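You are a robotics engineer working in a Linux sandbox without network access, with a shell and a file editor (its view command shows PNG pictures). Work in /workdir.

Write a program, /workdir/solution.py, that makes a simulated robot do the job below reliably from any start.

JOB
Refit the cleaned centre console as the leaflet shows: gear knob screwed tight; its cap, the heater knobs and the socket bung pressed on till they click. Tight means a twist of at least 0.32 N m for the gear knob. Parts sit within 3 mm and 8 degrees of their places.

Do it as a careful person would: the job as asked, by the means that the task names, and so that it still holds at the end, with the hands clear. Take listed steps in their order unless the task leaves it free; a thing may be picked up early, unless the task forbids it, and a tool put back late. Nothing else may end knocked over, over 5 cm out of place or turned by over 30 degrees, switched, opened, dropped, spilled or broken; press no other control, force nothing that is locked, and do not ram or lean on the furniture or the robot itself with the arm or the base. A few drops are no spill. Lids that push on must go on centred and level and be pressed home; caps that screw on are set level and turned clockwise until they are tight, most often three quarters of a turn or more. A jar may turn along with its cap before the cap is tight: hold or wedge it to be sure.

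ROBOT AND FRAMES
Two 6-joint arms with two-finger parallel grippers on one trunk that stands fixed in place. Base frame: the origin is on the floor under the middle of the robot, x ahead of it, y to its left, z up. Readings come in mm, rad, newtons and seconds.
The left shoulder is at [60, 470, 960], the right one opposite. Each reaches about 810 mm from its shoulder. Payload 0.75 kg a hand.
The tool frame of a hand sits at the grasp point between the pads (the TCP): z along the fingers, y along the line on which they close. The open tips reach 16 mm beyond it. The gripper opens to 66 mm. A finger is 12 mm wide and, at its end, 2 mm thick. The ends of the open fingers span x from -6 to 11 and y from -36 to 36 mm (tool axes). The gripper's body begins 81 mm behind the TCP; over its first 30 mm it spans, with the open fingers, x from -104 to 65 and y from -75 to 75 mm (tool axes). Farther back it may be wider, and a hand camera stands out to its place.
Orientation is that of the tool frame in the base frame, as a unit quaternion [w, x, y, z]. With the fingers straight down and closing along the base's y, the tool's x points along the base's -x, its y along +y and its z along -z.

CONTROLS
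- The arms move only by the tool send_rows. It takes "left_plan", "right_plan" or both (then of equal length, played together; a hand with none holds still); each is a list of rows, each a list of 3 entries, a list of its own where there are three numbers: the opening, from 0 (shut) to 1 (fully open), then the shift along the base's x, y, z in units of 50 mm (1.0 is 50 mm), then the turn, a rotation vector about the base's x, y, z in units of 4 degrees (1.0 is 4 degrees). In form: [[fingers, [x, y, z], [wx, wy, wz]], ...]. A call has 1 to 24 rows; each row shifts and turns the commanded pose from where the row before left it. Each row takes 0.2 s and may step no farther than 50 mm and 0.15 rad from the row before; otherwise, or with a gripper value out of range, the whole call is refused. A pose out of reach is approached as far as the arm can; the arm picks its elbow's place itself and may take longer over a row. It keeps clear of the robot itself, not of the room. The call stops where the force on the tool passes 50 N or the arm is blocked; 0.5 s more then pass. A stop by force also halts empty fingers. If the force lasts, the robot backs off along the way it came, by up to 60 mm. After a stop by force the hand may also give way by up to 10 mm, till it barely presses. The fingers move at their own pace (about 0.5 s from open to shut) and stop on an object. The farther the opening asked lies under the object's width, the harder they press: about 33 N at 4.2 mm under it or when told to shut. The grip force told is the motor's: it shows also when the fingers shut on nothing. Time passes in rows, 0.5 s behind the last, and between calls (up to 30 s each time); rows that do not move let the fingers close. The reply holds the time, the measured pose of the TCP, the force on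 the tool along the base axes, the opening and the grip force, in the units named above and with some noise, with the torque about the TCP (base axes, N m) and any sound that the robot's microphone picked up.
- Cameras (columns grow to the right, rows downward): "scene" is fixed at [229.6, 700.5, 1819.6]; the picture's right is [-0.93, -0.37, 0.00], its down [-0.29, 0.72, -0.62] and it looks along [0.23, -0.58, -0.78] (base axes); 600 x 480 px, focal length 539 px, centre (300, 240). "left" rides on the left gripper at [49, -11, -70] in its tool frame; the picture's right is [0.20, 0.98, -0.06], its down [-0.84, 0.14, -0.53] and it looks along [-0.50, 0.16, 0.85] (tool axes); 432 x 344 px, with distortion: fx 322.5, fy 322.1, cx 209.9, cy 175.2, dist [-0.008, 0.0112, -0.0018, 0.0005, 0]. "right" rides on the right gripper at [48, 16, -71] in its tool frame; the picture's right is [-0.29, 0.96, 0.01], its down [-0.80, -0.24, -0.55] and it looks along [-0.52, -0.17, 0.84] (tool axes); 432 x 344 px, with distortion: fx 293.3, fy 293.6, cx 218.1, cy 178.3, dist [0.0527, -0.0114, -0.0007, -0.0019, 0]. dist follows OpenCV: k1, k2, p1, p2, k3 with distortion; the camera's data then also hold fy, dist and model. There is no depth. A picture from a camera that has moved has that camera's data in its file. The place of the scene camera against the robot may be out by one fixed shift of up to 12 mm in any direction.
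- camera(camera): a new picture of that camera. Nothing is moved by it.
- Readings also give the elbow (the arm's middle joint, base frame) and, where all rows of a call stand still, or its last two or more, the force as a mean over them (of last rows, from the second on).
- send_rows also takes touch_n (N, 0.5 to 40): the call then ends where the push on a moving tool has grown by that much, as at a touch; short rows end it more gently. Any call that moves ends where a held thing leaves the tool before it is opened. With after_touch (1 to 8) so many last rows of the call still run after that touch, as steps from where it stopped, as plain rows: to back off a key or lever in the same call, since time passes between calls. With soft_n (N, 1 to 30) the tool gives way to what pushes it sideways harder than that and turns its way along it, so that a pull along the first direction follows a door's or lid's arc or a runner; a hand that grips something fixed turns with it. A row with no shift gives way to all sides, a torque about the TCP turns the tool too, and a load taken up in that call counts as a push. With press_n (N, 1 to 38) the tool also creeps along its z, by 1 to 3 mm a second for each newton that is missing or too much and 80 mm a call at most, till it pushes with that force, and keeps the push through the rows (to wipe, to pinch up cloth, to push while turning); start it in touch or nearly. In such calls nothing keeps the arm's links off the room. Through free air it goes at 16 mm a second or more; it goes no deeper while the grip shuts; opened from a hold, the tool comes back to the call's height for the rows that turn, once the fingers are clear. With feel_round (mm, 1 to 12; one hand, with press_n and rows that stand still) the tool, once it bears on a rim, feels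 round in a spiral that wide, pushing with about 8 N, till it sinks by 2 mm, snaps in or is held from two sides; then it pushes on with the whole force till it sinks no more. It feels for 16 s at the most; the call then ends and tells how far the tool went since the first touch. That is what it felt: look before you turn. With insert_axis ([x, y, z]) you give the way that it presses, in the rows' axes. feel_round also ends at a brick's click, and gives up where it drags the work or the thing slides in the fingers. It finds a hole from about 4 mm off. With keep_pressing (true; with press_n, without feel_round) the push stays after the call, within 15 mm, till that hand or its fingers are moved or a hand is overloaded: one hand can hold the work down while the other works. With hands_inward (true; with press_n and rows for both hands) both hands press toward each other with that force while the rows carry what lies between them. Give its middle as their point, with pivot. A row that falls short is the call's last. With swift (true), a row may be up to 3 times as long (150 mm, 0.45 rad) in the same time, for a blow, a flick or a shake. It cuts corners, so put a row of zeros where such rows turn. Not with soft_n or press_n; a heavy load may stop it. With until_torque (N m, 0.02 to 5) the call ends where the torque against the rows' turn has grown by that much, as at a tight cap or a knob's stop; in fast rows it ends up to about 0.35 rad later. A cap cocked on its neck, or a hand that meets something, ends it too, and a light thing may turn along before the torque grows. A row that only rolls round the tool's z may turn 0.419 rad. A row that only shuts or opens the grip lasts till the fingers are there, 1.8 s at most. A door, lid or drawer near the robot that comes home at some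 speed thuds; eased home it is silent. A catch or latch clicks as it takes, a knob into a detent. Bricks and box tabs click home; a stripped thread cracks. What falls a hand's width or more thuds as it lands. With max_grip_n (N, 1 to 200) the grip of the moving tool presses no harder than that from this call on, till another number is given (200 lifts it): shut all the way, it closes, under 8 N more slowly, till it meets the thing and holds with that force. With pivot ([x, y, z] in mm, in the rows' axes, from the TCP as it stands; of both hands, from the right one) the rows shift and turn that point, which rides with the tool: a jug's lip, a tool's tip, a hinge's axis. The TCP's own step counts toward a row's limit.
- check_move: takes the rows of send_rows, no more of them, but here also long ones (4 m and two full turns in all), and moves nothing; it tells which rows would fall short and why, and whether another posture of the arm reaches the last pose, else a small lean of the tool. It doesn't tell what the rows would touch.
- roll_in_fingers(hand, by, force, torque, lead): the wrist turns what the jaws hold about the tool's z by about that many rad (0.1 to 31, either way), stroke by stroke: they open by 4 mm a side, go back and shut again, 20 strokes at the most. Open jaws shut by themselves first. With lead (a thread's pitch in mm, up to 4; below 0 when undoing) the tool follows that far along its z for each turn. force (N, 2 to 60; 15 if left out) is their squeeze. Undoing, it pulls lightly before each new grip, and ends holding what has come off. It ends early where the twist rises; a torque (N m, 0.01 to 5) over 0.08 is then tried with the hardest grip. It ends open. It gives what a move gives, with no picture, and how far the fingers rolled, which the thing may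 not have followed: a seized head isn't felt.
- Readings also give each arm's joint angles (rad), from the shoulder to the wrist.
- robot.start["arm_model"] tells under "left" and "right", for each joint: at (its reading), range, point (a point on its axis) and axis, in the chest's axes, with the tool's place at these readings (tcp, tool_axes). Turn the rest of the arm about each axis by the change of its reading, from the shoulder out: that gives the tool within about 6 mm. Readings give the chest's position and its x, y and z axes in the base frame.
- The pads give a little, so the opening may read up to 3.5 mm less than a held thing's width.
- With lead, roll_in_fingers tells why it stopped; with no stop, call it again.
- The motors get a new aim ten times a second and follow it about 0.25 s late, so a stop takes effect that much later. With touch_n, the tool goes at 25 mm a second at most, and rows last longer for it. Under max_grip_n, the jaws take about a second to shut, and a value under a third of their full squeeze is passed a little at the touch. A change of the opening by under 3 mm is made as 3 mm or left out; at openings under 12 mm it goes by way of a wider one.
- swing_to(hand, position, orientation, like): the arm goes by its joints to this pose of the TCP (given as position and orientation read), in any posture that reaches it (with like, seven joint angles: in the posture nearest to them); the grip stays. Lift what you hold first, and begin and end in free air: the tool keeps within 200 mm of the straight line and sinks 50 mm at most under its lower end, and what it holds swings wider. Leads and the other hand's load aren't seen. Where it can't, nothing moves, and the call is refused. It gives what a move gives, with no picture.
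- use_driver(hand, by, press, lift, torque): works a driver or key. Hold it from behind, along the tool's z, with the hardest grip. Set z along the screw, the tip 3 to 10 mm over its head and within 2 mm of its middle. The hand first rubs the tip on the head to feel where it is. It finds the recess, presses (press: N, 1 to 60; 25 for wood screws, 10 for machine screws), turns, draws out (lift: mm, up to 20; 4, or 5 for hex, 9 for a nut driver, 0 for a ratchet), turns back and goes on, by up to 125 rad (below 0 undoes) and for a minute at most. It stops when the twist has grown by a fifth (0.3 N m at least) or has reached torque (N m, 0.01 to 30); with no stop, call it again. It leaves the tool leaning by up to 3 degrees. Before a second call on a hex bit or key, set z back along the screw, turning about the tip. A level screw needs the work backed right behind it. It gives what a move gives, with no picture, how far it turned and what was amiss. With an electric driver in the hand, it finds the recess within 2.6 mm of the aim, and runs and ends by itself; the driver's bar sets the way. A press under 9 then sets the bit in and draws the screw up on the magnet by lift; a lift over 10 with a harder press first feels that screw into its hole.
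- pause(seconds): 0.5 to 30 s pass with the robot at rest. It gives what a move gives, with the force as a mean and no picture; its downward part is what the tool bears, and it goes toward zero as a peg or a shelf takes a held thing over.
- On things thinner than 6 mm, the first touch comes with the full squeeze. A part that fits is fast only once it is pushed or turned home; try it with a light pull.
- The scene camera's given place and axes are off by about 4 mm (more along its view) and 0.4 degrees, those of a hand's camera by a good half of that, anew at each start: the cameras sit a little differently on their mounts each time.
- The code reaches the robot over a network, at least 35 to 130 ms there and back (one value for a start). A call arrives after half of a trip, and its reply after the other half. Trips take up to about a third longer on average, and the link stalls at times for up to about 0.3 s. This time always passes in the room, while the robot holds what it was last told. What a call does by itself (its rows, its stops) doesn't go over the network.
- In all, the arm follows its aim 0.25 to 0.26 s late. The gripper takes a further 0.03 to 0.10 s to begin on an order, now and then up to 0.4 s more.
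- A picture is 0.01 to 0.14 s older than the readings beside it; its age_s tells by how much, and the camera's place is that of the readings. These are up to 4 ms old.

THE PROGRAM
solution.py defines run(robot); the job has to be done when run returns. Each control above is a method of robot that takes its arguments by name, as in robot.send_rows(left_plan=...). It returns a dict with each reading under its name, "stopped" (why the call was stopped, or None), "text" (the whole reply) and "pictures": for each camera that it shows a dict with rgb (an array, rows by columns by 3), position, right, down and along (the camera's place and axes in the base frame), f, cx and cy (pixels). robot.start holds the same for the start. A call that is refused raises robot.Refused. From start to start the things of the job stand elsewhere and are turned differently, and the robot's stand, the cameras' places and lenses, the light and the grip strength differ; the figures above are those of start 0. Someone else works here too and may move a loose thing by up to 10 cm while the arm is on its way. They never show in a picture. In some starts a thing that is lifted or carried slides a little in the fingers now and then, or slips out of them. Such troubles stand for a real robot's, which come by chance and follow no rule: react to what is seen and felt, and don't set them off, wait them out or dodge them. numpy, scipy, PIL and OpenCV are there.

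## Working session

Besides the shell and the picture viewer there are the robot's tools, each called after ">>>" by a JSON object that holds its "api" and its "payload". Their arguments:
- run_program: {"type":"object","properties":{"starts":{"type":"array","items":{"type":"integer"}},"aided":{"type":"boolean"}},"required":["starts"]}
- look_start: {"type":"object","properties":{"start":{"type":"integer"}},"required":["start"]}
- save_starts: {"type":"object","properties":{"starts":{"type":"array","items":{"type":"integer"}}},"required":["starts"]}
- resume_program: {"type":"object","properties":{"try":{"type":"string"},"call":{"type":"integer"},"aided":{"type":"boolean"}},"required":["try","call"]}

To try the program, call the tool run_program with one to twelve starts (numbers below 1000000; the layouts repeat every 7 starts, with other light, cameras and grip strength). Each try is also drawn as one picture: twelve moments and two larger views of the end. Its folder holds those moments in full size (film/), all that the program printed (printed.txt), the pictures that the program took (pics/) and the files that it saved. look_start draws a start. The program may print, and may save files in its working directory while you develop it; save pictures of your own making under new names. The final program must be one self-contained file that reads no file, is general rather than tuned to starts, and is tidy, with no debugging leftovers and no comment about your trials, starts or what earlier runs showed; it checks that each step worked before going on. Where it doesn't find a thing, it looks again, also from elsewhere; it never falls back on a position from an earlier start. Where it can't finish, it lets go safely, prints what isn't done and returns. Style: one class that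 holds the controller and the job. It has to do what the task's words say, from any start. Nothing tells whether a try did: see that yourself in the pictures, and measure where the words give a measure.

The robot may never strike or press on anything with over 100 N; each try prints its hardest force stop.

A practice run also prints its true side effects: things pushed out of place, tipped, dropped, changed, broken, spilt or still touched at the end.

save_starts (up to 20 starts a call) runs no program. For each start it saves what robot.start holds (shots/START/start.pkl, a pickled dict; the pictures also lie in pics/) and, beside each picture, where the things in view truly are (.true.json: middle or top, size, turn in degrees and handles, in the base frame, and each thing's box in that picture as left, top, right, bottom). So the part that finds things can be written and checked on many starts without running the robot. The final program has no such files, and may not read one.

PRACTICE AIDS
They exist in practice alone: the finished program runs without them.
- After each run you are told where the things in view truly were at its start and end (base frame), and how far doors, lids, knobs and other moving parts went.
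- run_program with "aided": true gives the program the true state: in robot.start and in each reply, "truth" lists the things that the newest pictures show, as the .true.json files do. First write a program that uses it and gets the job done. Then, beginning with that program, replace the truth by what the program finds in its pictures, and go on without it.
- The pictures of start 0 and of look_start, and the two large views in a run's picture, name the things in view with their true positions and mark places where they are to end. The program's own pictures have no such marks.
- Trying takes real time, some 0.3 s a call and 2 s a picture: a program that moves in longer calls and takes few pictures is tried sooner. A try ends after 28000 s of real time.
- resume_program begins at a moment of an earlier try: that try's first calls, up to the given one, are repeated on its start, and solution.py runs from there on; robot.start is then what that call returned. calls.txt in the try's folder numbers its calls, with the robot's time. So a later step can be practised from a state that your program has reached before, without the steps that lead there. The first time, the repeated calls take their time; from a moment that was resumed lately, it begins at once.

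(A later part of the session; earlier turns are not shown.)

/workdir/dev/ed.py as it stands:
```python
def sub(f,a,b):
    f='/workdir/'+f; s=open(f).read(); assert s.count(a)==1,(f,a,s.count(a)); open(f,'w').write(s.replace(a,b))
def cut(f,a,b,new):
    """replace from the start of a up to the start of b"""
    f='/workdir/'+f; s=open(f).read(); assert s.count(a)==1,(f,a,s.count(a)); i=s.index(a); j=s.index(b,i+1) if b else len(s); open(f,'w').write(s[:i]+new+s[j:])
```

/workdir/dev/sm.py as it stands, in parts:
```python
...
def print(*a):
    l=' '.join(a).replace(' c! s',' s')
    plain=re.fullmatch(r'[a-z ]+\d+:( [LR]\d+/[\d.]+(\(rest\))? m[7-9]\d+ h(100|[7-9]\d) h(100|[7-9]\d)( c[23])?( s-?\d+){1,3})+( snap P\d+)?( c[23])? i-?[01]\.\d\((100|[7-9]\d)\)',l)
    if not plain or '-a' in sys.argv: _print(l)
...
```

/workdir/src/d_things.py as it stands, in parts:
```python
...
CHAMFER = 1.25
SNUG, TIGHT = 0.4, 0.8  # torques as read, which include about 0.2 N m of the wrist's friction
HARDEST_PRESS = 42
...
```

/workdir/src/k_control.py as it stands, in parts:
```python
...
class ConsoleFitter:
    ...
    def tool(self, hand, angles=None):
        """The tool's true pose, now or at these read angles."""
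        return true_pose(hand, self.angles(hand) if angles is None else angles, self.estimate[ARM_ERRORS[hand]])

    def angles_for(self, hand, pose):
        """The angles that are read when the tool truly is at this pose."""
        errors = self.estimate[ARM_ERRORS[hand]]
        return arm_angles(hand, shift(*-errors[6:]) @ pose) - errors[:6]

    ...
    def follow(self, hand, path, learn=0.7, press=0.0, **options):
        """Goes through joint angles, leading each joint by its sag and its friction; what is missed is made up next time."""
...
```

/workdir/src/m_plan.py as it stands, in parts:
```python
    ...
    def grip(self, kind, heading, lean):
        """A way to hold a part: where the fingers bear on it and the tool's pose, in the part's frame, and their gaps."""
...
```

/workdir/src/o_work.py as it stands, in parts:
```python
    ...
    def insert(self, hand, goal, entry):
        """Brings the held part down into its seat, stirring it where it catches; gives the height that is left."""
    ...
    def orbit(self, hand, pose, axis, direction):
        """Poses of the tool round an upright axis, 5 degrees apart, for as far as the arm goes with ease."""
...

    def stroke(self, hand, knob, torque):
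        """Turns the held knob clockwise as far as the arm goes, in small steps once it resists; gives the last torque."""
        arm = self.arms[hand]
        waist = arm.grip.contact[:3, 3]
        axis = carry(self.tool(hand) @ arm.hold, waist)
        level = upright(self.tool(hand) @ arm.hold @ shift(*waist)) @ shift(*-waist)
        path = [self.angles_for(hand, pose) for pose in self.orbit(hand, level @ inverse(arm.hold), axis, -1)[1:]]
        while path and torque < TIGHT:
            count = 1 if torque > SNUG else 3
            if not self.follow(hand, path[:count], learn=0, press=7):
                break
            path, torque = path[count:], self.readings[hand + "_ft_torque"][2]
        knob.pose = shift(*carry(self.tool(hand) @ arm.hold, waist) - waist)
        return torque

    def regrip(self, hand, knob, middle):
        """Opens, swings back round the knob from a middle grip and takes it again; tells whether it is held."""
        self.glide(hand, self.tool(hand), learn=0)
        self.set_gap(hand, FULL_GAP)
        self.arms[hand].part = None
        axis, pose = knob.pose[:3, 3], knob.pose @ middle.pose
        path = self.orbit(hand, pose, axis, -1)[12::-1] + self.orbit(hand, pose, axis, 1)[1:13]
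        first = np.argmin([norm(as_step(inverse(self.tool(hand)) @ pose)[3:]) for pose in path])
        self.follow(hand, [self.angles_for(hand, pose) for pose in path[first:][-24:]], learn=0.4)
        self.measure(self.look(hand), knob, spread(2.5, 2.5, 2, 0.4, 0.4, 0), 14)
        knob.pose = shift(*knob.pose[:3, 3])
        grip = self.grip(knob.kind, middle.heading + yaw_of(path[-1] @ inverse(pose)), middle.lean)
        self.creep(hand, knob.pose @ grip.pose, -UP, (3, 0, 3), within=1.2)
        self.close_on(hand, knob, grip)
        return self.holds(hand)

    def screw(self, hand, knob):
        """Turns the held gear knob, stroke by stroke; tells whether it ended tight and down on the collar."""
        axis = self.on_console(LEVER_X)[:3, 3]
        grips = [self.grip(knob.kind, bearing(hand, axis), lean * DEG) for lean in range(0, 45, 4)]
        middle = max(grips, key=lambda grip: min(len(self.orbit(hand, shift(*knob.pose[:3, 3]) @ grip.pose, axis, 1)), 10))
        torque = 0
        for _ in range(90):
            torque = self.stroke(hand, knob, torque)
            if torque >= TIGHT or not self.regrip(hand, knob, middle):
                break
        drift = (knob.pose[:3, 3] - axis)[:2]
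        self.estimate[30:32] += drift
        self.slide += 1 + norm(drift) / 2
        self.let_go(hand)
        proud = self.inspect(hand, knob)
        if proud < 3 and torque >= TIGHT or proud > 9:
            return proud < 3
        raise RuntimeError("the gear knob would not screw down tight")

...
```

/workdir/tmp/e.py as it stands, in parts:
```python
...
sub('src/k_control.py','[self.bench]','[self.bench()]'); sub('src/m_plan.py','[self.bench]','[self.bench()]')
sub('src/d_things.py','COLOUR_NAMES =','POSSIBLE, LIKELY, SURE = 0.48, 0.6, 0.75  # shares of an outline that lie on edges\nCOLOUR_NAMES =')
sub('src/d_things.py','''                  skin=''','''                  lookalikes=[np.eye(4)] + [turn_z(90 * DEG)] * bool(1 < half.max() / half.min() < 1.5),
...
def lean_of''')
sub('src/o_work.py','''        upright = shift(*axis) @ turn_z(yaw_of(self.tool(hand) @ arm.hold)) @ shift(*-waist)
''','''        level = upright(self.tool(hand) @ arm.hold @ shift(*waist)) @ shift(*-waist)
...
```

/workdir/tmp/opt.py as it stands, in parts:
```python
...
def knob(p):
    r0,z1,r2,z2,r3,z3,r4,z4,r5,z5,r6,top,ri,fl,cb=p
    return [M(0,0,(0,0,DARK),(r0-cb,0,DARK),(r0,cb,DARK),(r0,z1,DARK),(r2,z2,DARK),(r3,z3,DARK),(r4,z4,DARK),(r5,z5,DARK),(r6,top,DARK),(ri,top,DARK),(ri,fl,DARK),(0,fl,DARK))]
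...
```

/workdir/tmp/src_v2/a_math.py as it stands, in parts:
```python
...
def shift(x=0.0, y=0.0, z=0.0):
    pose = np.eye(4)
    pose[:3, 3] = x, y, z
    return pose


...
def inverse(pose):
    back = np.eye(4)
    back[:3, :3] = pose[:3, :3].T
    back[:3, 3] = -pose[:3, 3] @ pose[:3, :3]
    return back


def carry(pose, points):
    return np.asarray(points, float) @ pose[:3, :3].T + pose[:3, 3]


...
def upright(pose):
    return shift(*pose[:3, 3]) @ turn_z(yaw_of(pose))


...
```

>>> {"api": "run_program", "payload": {"starts": [16,17,18,19,20,21,22], "aided": true}}

```text
start 16: the program ran to its end; ended at 1380 s after 1102 calls; force stops 0; side effects: none; picture: runs/027_start16/film.png
truly, at the start (base frame, mm): centre console middle [584.0, -61.0, 803.0], turned -88.0 degrees; red switch middle [415.0, 225.0, 755.0], turned -100.0 degrees; blue switch middle [364.0, 31.0, 755.0], turned -50.0 degrees; white switch middle [478.0, 332.0, 755.0], turned -52.0 degrees; orange switch middle [317.0, 90.0, 755.0], turned -109.0 degrees; yellow switch middle [420.0, 319.0, 755.0], turned -87.0 degrees; green switch middle [309.0, 242.0, 755.0], turned -79.0 degrees; cup liner middle [477.0, -387.0, 766.0], turned -85.0 degrees; cup liner middle [543.0, -533.0, 766.0], turned -80.0 degrees; coin holder middle [662.0, -495.0, 756.0], turned -74.0 degrees; gear gaiter middle [602.0, -405.0, 769.0], turned -73.0 degrees; gaiter collar middle [681.0, 296.0, 746.0], turned -103.0 degrees; gear knob middle [743.0, -304.0, 765.0], turned -68.0 degrees; knob cap middle [673.0, -346.0, 749.0], turned -90.0 degrees; heater knob middle [557.0, 239.0, 751.0], turned -44.0 degrees; heater knob middle [475.0, 240.0, 751.0], turned -80.0 degrees
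truly, at the end (base frame, mm): centre console middle [586.0, -62.0, 803.0], turned -88.0 degrees; red switch middle [537.0, 55.0, 787.0], turned -88.0 degrees; blue switch middle [582.0, 57.0, 787.0], turned -88.0 degrees; white switch middle [626.0, 58.0, 787.0], turned -88.0 degrees; orange switch middle [544.0, -108.0, 787.0], turned -88.0 degrees; yellow switch middle [588.0, -106.0, 787.0], turned -88.0 degrees; green switch middle [632.0, -104.0, 787.0], turned -88.0 degrees; cup liner middle [631.0, -172.0, 776.0], turned 6.0 degrees; cup liner middle [551.0, -174.0, 776.0], turned -34.0 degrees; coin holder middle [594.0, -241.0, 786.0], turned -87.0 degrees; gear gaiter middle [584.0, -24.0, 811.0], turned -88.0 degrees; gaiter collar middle [584.0, -25.0, 844.0], turned -89.0 degrees; gear knob middle [585.0, -25.0, 874.0], turned -176.0 degrees; knob cap middle [585.0, -25.0, 901.0], turned -105.0 degrees; heater knob middle [632.0, 118.0, 799.0], turned 16.0 degrees; heater knob middle [526.0, 114.0, 799.0], turned -95.0 degrees
real 1517s

start 17: the program ran to its end; ended at 1815 s after 1321 calls; force stops 0; side effects: none; picture: runs/027_start17/film.png
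truly, at the start (base frame, mm): centre console middle [522.0, -181.0, 791.0], turned -97.0 degrees; red switch middle [495.0, 214.0, 748.0], turned -105.0 degrees; blue switch middle [420.0, 96.0, 748.0], turned -105.0 degrees; green switch middle [418.0, 150.0, 748.0], turned -90.0 degrees; orange switch middle [513.0, 100.0, 748.0], turned -92.0 degrees; yellow switch middle [481.0, 318.0, 748.0], turned -94.0 degrees; white switch middle [617.0, 313.0, 748.0], turned -129.0 degrees; cup liner middle [369.0, -329.0, 758.0], turned -71.0 degrees; cup liner middle [361.0, -419.0, 758.0], turned -81.0 degrees; coin holder middle [512.0, -556.0, 749.0], turned -101.0 degrees; gear gaiter middle [470.0, -457.0, 761.0], turned -87.0 degrees; gaiter collar middle [740.0, 256.0, 740.0], turned -99.0 degrees; gear knob middle [625.0, -442.0, 757.0], turned -112.0 degrees; knob cap middle [726.0, -423.0, 742.0], turned -79.0 degrees; heater knob middle [550.0, 194.0, 745.0], turned -93.0 degrees; heater knob middle [550.0, 248.0, 745.0], turned -77.0 degrees
truly, at the end (base frame, mm): centre console middle [504.0, -188.0, 791.0], turned -108.0 degrees; red switch middle [498.0, -75.0, 777.0], turned -108.0 degrees; blue switch middle [535.0, -87.0, 777.0], turned -108.0 degrees; orange switch middle [454.0, -214.0, 777.0], turned -108.0 degrees; cup liner middle [508.0, -293.0, 767.0], turned -82.0 degrees; cup liner middle [440.0, -272.0, 767.0], turned -77.0 degrees; coin holder middle [456.0, -341.0, 776.0], turned -108.0 degrees; gear gaiter middle [514.0, -156.0, 798.0], turned -108.0 degrees; gaiter collar middle [513.0, -157.0, 828.0], turned -110.0 degrees; gear knob middle [514.0, -156.0, 855.0], turned 144.0 degrees; knob cap middle [514.0, -156.0, 878.0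], turned -42.0 degrees; heater knob middle [597.0, -51.0, 788.0], turned 163.0 degrees; heater knob middle [507.0, -22.0, 788.0], turned -177.0 degrees; socket bung middle [552.0, -36.0, 777.0], turned -141.0 degrees
real 1931s

start 18: the program ran to its end; ended at 1670 s after 1282 calls; force stops 0; side effects: none; picture: runs/027_start18/film.png
truly, at the start (base frame, mm): centre console middle [521.0, -13.0, 800.0], turned -101.0 degrees; red switch middle [483.0, 301.0, 755.0], turned -80.0 degrees; blue switch middle [365.0, 231.0, 755.0], turned -118.0 degrees; green switch middle [384.0, 312.0, 755.0], turned -123.0 degrees; orange switch middle [415.0, 217.0, 755.0], turned -96.0 degrees; white switch middle [503.0, 344.0, 755.0], turned -81.0 degrees; yellow switch middle [414.0, 414.0, 755.0], turned -79.0 degrees; cup liner middle [493.0, -314.0, 766.0], turned -74.0 degrees; cup liner middle [506.0, -438.0, 766.0], turned -46.0 degrees; coin holder middle [619.0, -435.0, 756.0], turned -90.0 degrees; gear gaiter middle [587.0, -311.0, 769.0], turned -81.0 degrees; gaiter collar middle [647.0, 392.0, 747.0], turned -94.0 degrees; gear knob middle [686.0, -283.0, 765.0], turned -115.0 degrees; knob cap middle [675.0, -363.0, 750.0], turned -101.0 degrees; heater knob middle [678.0, 161.0, 752.0], turned -48.0 degrees; heater knob middle [586.0, 262.0, 752.0], turned -66.0 degrees
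truly, at the end (base frame, mm): centre console middle [521.0, -15.0, 800.0], turned -100.0 degrees; red switch middle [501.0, 99.0, 785.0], turned -100.0 degrees; blue switch middle [540.0, 92.0, 785.0], turned -100.0 degrees; green switch middle [580.0, 85.0, 785.0], turned -100.0 degrees; orange switch middle [474.0, -48.0, 785.0], turned -100.0 degrees; white switch middle [514.0, -55.0, 785.0], turned -100.0 degrees; yellow switch middle [554.0, -62.0, 785.0], turned -100.0 degrees; cup liner middle [467.0, -108.0, 774.0], turned -58.0 degrees; cup liner middle [539.0, -121.0, 774.0], turned -15.0 degrees; coin holder middle [492.0, -177.0, 784.0], turned -101.0 degrees; gear gaiter middle [527.0, 19.0, 806.0], turned -100.0 degrees; gaiter collar middle [526.0, 19.0, 837.0], turned -79.0 degrees; gear knob middle [527.0, 19.0, 864.0], turned 76.0 degrees; knob cap middle [527.0, 19.0, 889.0], turned -116.0 degrees; heater knob middle [502.0, 154.0, 796.0], turned 34.0 degrees; heater knob middle [597.0, 137.0, 796.0], turned -81.0 degrees
real 1878s

start 19: the program ran to its end; ended at 1407 s after 1071 calls; force stops 0; side effects: none; picture: runs/027_start19/film.png
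truly, at the start (base frame, mm): centre console middle [497.0, -20.0, 805.0], turned -91.0 degrees; red switch middle [423.0, 317.0, 761.0], turned -93.0 degrees; blue switch middle [360.0, 195.0, 761.0], turned -85.0 degrees; green switch middle [377.0, 373.0, 761.0], turned -73.0 degrees; orange switch middle [449.0, 256.0, 761.0], turned -83.0 degrees; white switch middle [461.0, 412.0, 761.0], turned -102.0 degrees; yellow switch middle [384.0, 453.0, 761.0], turned -110.0 degrees; cup liner middle [435.0, -297.0, 771.0], turned -97.0 degrees; cup liner middle [437.0, -403.0, 771.0], turned -79.0 degrees; coin holder middle [589.0, -416.0, 762.0], turned -103.0 degrees; gear gaiter middle [558.0, -323.0, 774.0], turned -76.0 degrees; gaiter collar middle [618.0, 451.0, 753.0], turned -57.0 degrees; gear knob middle [665.0, -291.0, 770.0], turned -88.0 degrees; knob cap middle [733.0, -366.0, 755.0], turned -99.0 degrees; heater knob middle [541.0, 326.0, 758.0], turned -88.0 degrees; heater knob middle [541.0, 407.0, 758.0], turned -66.0 degrees
truly, at the end (base frame, mm): centre console middle [497.0, -20.0, 805.0], turned -91.0 degrees; red switch middle [458.0, 89.0, 791.0], turned -91.0 degrees; blue switch middle [498.0, 88.0, 791.0], turned -91.0 degrees; green switch middle [539.0, 88.0, 791.0], turned -91.0 degrees; orange switch middle [456.0, -60.0, 791.0], turned -91.0 degrees; white switch middle [496.0, -61.0, 791.0], turned -91.0 degrees; yellow switch middle [537.0, -61.0, 791.0], turned -91.0 degrees; cup liner middle [533.0, -123.0, 780.0], turned -81.0 degrees; cup liner middle [458.0, -121.0, 780.0], turned -49.0 degrees; coin holder middle [495.0, -185.0, 790.0], turned -91.0 degrees; gear gaiter middle [497.0, 14.0, 812.0], turned -91.0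 degrees; gaiter collar middle [497.0, 14.0, 843.0], turned -148.0 degrees; gear knob middle [497.0, 14.0, 870.0], turned -119.0 degrees; knob cap middle [497.0, 14.0, 895.0], turned -53.0 degrees; heater knob middle [547.0, 142.0, 802.0], turned -104.0 degrees; heater knob middle [450.0, 144.0, 802.0], turned -96.0 degrees
real 1489s

start 20: the program ran to its end; ended at 1474 s after 1150 calls; force stops 0; side effects: none; picture: runs/027_start20/film.png
truly, at the start (base frame, mm): centre console middle [533.0, -30.0, 785.0], turned -69.0 degrees; red switch middle [468.0, 206.0, 742.0], turned -73.0 degrees; blue switch middle [380.0, 196.0, 742.0], turned -72.0 degrees; green switch middle [403.0, 279.0, 742.0], turned -90.0 degrees; orange switch middle [320.0, 217.0, 742.0], turned -73.0 degrees; white switch middle [280.0, 336.0, 742.0], turned -113.0 degrees; yellow switch middle [332.0, 343.0, 742.0], turned -44.0 degrees; cup liner middle [410.0, -238.0, 753.0], turned -56.0 degrees; cup liner middle [479.0, -333.0, 753.0], turned -49.0 degrees; coin holder middle [572.0, -411.0, 743.0], turned -46.0 degrees; gear gaiter middle [572.0, -288.0, 755.0], turned -58.0 degrees; gaiter collar middle [668.0, 382.0, 735.0], turned -70.0 degrees; gear knob middle [675.0, -252.0, 752.0], turned -99.0 degrees; knob cap middle [744.0, -391.0, 737.0], turned -107.0 degrees; heater knob middle [523.0, 309.0, 740.0], turned -83.0 degrees; heater knob middle [570.0, 346.0, 740.0], turned -102.0 degrees
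truly, at the end (base frame, mm): centre console middle [538.0, -28.0, 785.0], turned -69.0 degrees; red switch middle [465.0, 55.0, 771.0], turned -69.0 degrees; blue switch middle [502.0, 69.0, 771.0], turned -69.0 degrees; green switch middle [538.0, 83.0, 771.0], turned -70.0 degrees; orange switch middle [515.0, -79.0, 771.0], turned -69.0 degrees; white switch middle [552.0, -65.0, 771.0], turned -69.0 degrees; yellow switch middle [589.0, -51.0, 771.0], turned -69.0 degrees; cup liner middle [539.0, -132.0, 761.0], turned -57.0 degrees; cup liner middle [606.0, -108.0, 761.0], turned -110.0 degrees; coin holder middle [595.0, -176.0, 770.0], turned -69.0 degrees; gear gaiter middle [527.0, 3.0, 792.0], turned -69.0 degrees; gaiter collar middle [527.0, 2.0, 822.0], turned -70.0 degrees; gear knob middle [527.0, 2.0, 848.0], turned 67.0 degrees; knob cap middle [527.0, 2.0, 871.0], turned -63.0 degrees; heater knob middle [439.0, 102.0, 782.0], turned -99.0 degrees; heater knob middle [526.0, 135.0, 782.0], turned -117.0 degrees
real 1685s

start 21: the program ran to its end; ended at 1502 s after 1187 calls; force stops 0; side effects: none; picture: runs/027_start21/film.png
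truly, at the start (base frame, mm): centre console middle [547.0, -70.0, 805.0], turned -80.0 degrees; red switch middle [545.0, 271.0, 755.0], turned -105.0 degrees; blue switch middle [446.0, 196.0, 755.0], turned -82.0 degrees; yellow switch middle [451.0, 373.0, 755.0], turned -102.0 degrees; orange switch middle [515.0, 212.0, 755.0], turned -132.0 degrees; green switch middle [519.0, 332.0, 755.0], turned -91.0 degrees; white switch middle [487.0, 259.0, 755.0], turned -85.0 degrees; cup liner middle [488.0, -359.0, 767.0], turned -78.0 degrees; cup liner middle [411.0, -478.0, 767.0], turned -82.0 degrees; coin holder middle [538.0, -497.0, 757.0], turned -74.0 degrees; gear gaiter middle [605.0, -371.0, 771.0], turned -100.0 degrees; gaiter collar middle [746.0, 319.0, 747.0], turned -89.0 degrees; gear knob middle [731.0, -341.0, 766.0], turned -93.0 degrees; knob cap middle [705.0, -502.0, 749.0], turned -100.0 degrees; heater knob middle [642.0, 216.0, 752.0], turned -97.0 degrees; heater knob middle [620.0, 314.0, 752.0], turned -83.0 degrees
truly, at the end (base frame, mm): centre console middle [556.0, -70.0, 805.0], turned -81.0 degrees; yellow switch middle [582.0, 57.0, 789.0], turned -81.0 degrees; green switch middle [563.0, -114.0, 789.0], turned -81.0 degrees; white switch middle [607.0, -107.0, 789.0], turned -81.0 degrees; cup liner middle [534.0, -188.0, 777.0], turned -64.0 degrees; cup liner middle [614.0, -176.0, 777.0], turned 9.0 degrees; coin holder middle [585.0, -250.0, 788.0], turned -81.0 degrees; gear gaiter middle [550.0, -32.0, 813.0], turned -81.0 degrees; gaiter collar middle [550.0, -33.0, 847.0], turned -119.0 degrees; gear knob middle [550.0, -32.0, 877.0], turned 169.0 degrees; knob cap middle [550.0, -32.0, 904.0], turned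 -41.0 degrees; heater knob middle [475.0, 101.0, 801.0], turned -113.0 degrees; heater knob middle [582.0, 118.0, 801.0], turned -99.0 degrees; socket bung middle [529.0, 109.0, 789.0], turned -10.0 degrees
real 1630s

start 22: the program ran to its end; ended at 1359 s after 1040 calls; force stops 0; side effects: none; picture: runs/027_start22/film.png
truly, at the start (base frame, mm): centre console middle [504.0, -127.0, 789.0], turned -76.0 degrees; red switch middle [351.0, 226.0, 743.0], turned -100.0 degrees; blue switch middle [277.0, 12.0, 743.0], turned -88.0 degrees; yellow switch middle [360.0, 342.0, 743.0], turned -91.0 degrees; orange switch middle [253.0, 59.0, 743.0], turned -126.0 degrees; green switch middle [316.0, 84.0, 743.0], turned -124.0 degrees; white switch middle [307.0, 281.0, 743.0], turned -97.0 degrees; cup liner middle [373.0, -375.0, 754.0], turned -84.0 degrees; cup liner middle [423.0, -473.0, 754.0], turned -51.0 degrees; coin holder middle [608.0, -531.0, 744.0], turned -64.0 degrees; gear gaiter middle [548.0, -406.0, 757.0], turned -70.0 degrees; gaiter collar middle [599.0, 325.0, 735.0], turned -51.0 degrees; gear knob middle [723.0, -258.0, 753.0], turned -103.0 degrees; knob cap middle [722.0, -393.0, 738.0], turned -93.0 degrees; heater knob middle [429.0, 133.0, 740.0], turned -87.0 degrees; heater knob middle [446.0, 207.0, 740.0], turned -114.0 degrees
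truly, at the end (base frame, mm): centre console middle [504.0, -129.0, 789.0], turned -77.0 degrees; red switch middle [440.0, -31.0, 774.0], turned -77.0 degrees; blue switch middle [480.0, -21.0, 774.0], turned -77.0 degrees; yellow switch middle [520.0, -12.0, 774.0], turned -77.0 degrees; orange switch middle [474.0, -178.0, 774.0], turned -77.0 degrees; green switch middle [514.0, -168.0, 774.0], turned -77.0 degrees; white switch middle [554.0, -159.0, 774.0], turned -77.0 degrees; cup liner middle [492.0, -238.0, 763.0], turned -70.0 degrees; cup liner middle [564.0, -221.0, 763.0], turned -22.0 degrees; coin holder middle [542.0, -292.0, 773.0], turned -77.0 degrees; gear gaiter middle [497.0, -95.0, 795.0], turned -77.0 degrees; gaiter collar middle [497.0, -95.0, 827.0], turned -4.0 degrees; gear knob middle [497.0, -95.0, 854.0], turned 39.0 degrees; knob cap middle [497.0, -95.0, 879.0], turned -64.0 degrees; heater knob middle [515.0, 44.0, 785.0], turned -118.0 degrees; heater knob middle [419.0, 21.0, 785.0], turned -117.0 degrees
real 1521s
```

```bash
cd /workdir; cp -r src tmp/src_v3; python dev/sm.py $(cd runs; ls -d 027_*) | cut -c1-260; for s in 16 17 18 19 20 21 22; do grep "    turn" runs/027_start$s/trace.txt | tail -1; done; cat > tmp/bias.py <<'E'
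import sys,glob,re,numpy as np
np.set_printoptions(precision=1,suppress=True)
D={}
for g in sys.argv[1:]:
  for f in glob.glob(f'runs/{g}_*/trace.txt'):
    for l in open(f):
        m=re.match(r'\s+BIAS (.*) (left|right) (\d+) TRUE-est \[(.*)\]',l)
        if m: D.setdefault(m[1],[]).append([float(x) for x in m[4].split()])
for k,v in D.items(): print(k,len(v),np.mean(v,0),np.std(v,0))
E
python tmp/bias.py 027
```

```text
== 027_start16
 c17 c5 c12 survey 75 [580.6 -65.1 787.7] k 1.057 141s
blue switch 107: L32/3.4 m87 h94 h88~2 s0 i0.9(96)
green switch 171: L0/0.3(rest) m77 h99 h96 s-1 R32/3.1 m03!205 SEARCH205 R32/3.4 m88 h95 h91 c2 s-0 i0.6(96)
yellow switch 245: L0/0.3(rest) m88 h96 h96 s-0 R20/2.0 m95 h99 h92~3 s-0 i0.8(97)
heater knob 400: L28/2.9 m95 h66 h86 s2 snap P24 i1.0(95)
gaiter 577: R36/2.7 m87 h84 h73 s84 s46 s5 s0 i-0.2(83)
gear knob 661: R36/2.8 m83 h73 h79 s-1 screw687 ................................ i0.2(76)
== 027_start17
 c14 c3 c15 survey 98 [ 522.4 -181.1  777.4] k 0.948 173s
orange switch 470: L8/0.4(rest) m08!473 SEARCH473 L4/0.3(rest) m98 h100 h98 s-0 R4/1.1 m98 h99 h98 s0 i-0.2(99)
socket bung 557: L32/4.0 m93 h89 h91 s5 P40 i2.9(95)@612 s7 snap P25 i-0.8(96)
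heater knob 640: L40/7.2 m83 h80 h77 s2 P26 i1.8(92) s5 snap P25 i0.7(87)
heater knob 708: L20/2.2 m89 h93~2 h89 s11 s2 snap P22 c4 i0.0(96)
cup liner 786: R0/1.4 m93 h92 h73 s18 s15 s11 s1 i0.2(90)
gear knob 962: R8/0.3 m86 h80 h80 s-1 screw983 .................... c4 i-0.7(80)
knob cap 1256: R28/3.0 m91 h83 h83 s1 P38 i1.4(90) s5 snap P31 i0.5(93)
== 027_start18
 c15 c2 c5 survey 81 [525.   -9.9 785.6] k 0.968 128s
yellow switch 176: L0/0.2(rest) m87 h97 h98 s-0 R24/2.5 m96 h96 h93 s12 s0 c4 i0.3(99)
socket bung 365: L50/5.3(rest) m88 h74~2 h69 s0 L8/1.0 m88 h86 h92 c3 s15 s5 P44 i1.0(96) s5 snap P16 i-0.1(97)
heater knob 471: L16/1.7 m94 h95 h95 s2 P41 i0.9(95) s5 snap P28 i0.3(95)
heater knob 540: L50/10.4(rest) m72 h67 h68~4 s-1 L0/0.7 m82 h78 h91 c3 s1 P46 i0.6(94) s4 snap P27 i-0.1(94)
cup liner 641: R8/2.0 m81 h79 h80 s32 s29 P42 i-0.2(88)
cup liner 699: R0/1.3 m87 h85 h75 s32 s24 s21 P43 i0.1(93)
coin holder 754: R4/1.0 m80 h88~3 h88 s-1 i-0.5(91)
gear knob 875: R36/2.3 m89 h78 h83 s3 s-2 screw903 .............................. c3 i-0.7(84)
== 027_start19
 c25 c2 c4 survey 83 [497.  -24.7 793.2] k 0.972 153s
cup liner 499: R4/1.7 m91 h85 h80 s31 s29 P37 i0.2(95)
cup liner 560: R0/1.3 m94 h95 h82 s28 s25 P43 i0.2(94)
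coin holder 611: R0/1.0 m72 h87~3 h90 s-1 i-0.4(88)
gaiter 652: R28/1.7 m22!654 SEARCH654 R28/1.6 m84 h82 h83 s0 i0.2(68)
collar 696: L20/3.0 m98 h98 h92 s10 s1 i0.3(69)
gear knob 729: R24/1.4 m91 h87 h86 s3 s-0 screw765 .................... i-0.0(81)
knob cap 1034: R28/3.2 m87 h92~2 h85 s2 snap P22 i0.9(90)
== 027_start20
 c29 c4 c10 survey 82 [533.5 -31.3 771.8] k 0.932 149s
cup liner 526: R24/3.2 m89 h85 h86 s31 P38 i-0.3(92)
cup liner 585: R4/1.7 m94 h90 h74 s32 P39 i-0.3(95)
gear knob 756: R28/1.6 m89 h87 h87 s-1 screw784 ......................... i-0.2(78)
knob cap 1100: R28/3.7 m97 h86 h86 s11 s8 s5 s2 snap P20 i0.8(89)
== 027_start21
 c7 c3 survey 84 [547.8 -68.4 789.4] k 1.078 150s
green switch 250: L0/0.3(rest) m80 h95 h99 s1 R16/1.4 m98 h99 h85~4 s0 i0.1(94)
socket bung 389: L40/3.2(rest) m91 h87 h72 s1 L8/0.9 m91 h83 h91 s10 s5 snap P21 c5 i-0.1(96)
gear knob 754: R32/1.9 m89 h73 h75 s0 screw785 ............................ i-0.1(89)
knob cap 1156: R28/3.2 m97 h95 h90 snap s0 P12 i0.4(96)
== 027_start22
 c10 c10 c16 survey 73 [ 508.4 -118.5  774.1] k 0.985 145s
heater knob 401: L4/1.1 m90 h96 h85 s9 s1 P42 i0.8(92) s4 snap P30 i-0.4(89)
cup liner 469: R4/1.6 m93 h90 h77 s32 s30 P42 i0.1(96)
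cup liner 525: R0/1.3 m95 h95 h71 s32 s30 P44 i0.3(94)
gear knob 685: R40/3.4 m83 h80 h81 s-1 screw709 ..................... i-0.1(80)
    turn 1062 -39 [-0.4 -2.3 57.9] [11.  6.  4.] [19, 51, 74, 103] 41.8
    turn 1252 -78 [  8.7 -11.3  53.4] [17.  9.  1.] [14, 32, 79, 77, 78, 47, 72, 48, 66, 89] 38.4
    turn 1231 -64 [-1.8  1.9 55.8] [-1. -6.  5.] [11, 12, 27, 78, 98] 40.5
    turn 1030 -19 [ 0.7 -0.8 58. ] [15. 10.  3.] [65, 90] 40.9
    turn 1096 -24 [-0.5  1.7 57.7] [12.  8.  2.] [55, 78, 98] 39.4
    turn 1152 -79 [-0.7  4.4 57.1] [ -8. -11.   7.] [14, 13, 9, 18, 55, 81] 45.1
    turn 998 -53 [-0.1 -0.7 56.2] [2. 0. 1.] [16, 26, 60, 75, 94] 40.1
switch 41 [-0.2  0.2 -0.3] [0.7 0.6 0.6]
socket bung 3 [-0.7 -0.4 -0.1] [0.2 0.  0.2]
heater knob 14 [-0.2 -0.2 -0.4] [0.7 0.8 0.4]
cup liner 12 [0.1 0.3 0.4] [0.5 0.6 0.5]
gaiter 6 [ 0.9 -0.  -0.2] [0.5 0.4 0.7]
collar 7 [-0.6 -0.3  0.3] [0.9 0.5 0.7]
gear knob 7 [-0.3  0.  -0.2] [0.5 0.6 0.7]
knob cap 7 [-0.4  0.3  0. ] [1.  0.4 0.9]
coin holder 2 [-0.6  0.4  0.5] [0.4 0.1 0.3]
```

View /workdir/runs/027_start17/film.png

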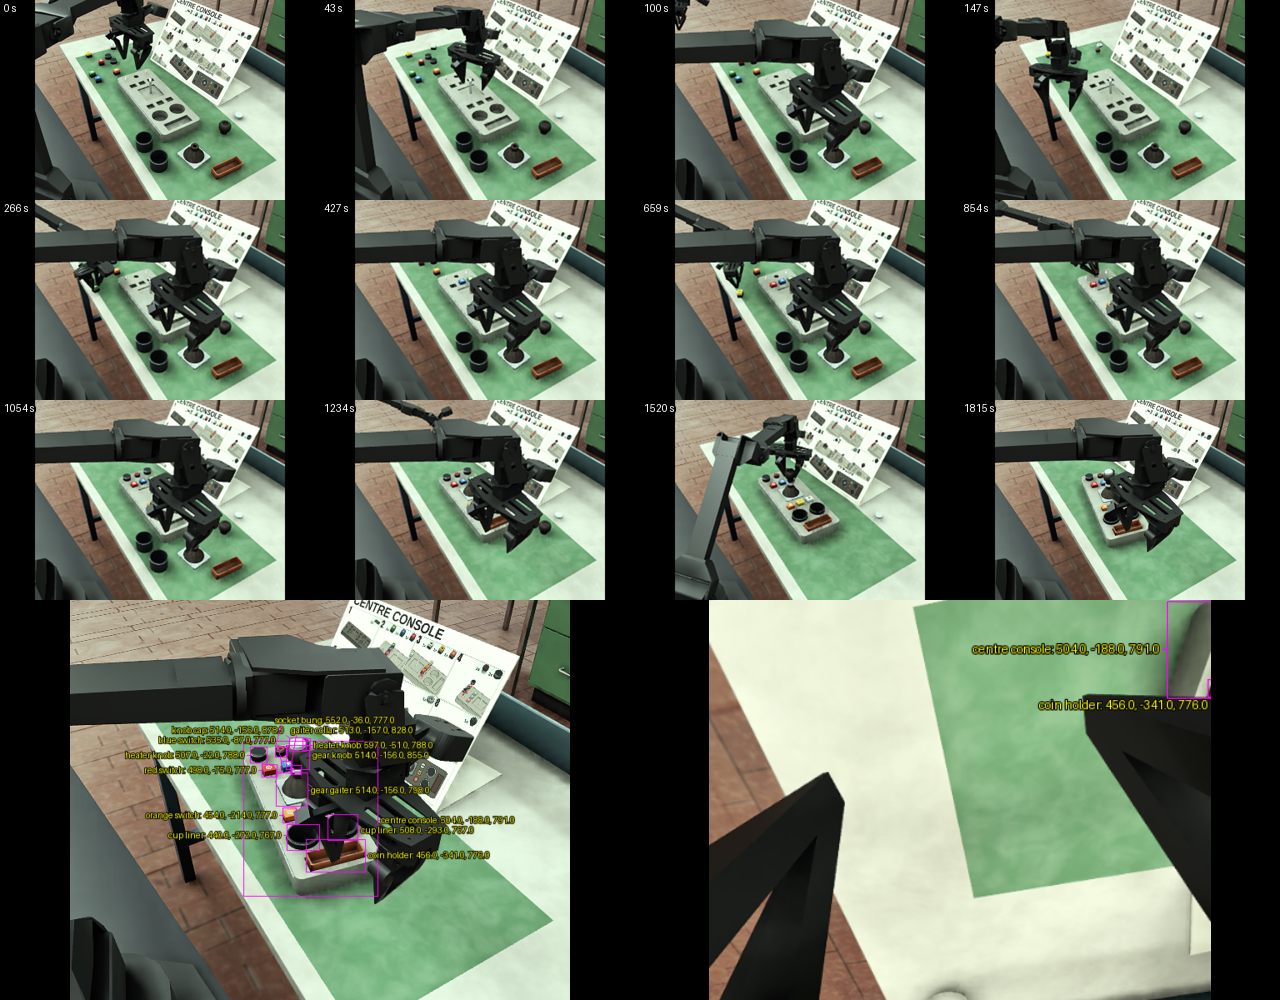

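```bash
cd /workdir; python - <<'E'
import sys; sys.path.insert(0,'dev')
from ed import *
cut('src/o_work.py','    def stroke','    def regrip','''    def stroke(self, hand, knob, torques):
        """Turns the held knob clockwise as far as the arm goes, noting the torques; tells whether it will go no farther.

        Once it resists, the steps are small and the hand bears down, which keeps the console from turning along.
        """
        arm, done = self.arms[hand], False
        waist = arm.grip.contact[:3, 3]
        axis = carry(self.tool(hand) @ arm.hold, waist)
        level = upright(self.tool(hand) @ arm.hold @ shift(*waist)) @ shift(*-waist)
        path = [self.angles_for(hand, pose) for pose in self.orbit(hand, level @ inverse(arm.hold), axis, -1)[1:]]
        while path and not done:
            count, press = (1, 20) if torques[-1] > SNUG else (3, 7)
            if not self.follow(hand, path[:count], learn=0, press=press):
                break
            torques.append(self.readings[hand + "_ft_torque"][2])
            path, done = path[count:], torques[-1] > AMPLE or min(torques[-6:]) > SNUG
        knob.pose = shift(*carry(self.tool(hand) @ arm.hold, waist) - waist)
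        return done

''')
sub('src/o_work.py','''        torque = 0
        for _ in range(90):
            torque = self.stroke(hand, knob, torque)
            if torque >= TIGHT or not self.regrip(hand, knob, middle):
''','''        torques = [0.0]
        for _ in range(90):
            if self.stroke(hand, knob, torques) or not self.regrip(hand, knob, middle):
''')
sub('src/o_work.py','proud < 3 and torque >= TIGHT or','proud < 3 and max(torques[-6:]) > TIGHT or')
sub('src/d_things.py','SNUG, TIGHT = 0.4, 0.8','SNUG, TIGHT, AMPLE = 0.36, 0.55, 0.75')
E
python dev/build.py dev/dbg.py; grep -h "    turn" runs/027_*/trace.txt | python -c "
import sys,re,collections
c=collections.Counter(int(x)//5*5 for l in sys.stdin for x in re.findall(r'\[([-\d, ]+)\] [\d.]+$',l.strip())[0].split(',')); print(sorted(c.items()))"
```

```text
[(0, 3), (5, 99), (10, 564), (15, 413), (20, 35), (25, 3), (30, 1), (45, 2), (50, 1), (55, 2), (60, 1), (65, 2), (70, 2), (75, 6), (80, 1), (85, 1), (90, 2), (95, 2), (100, 1)]
```

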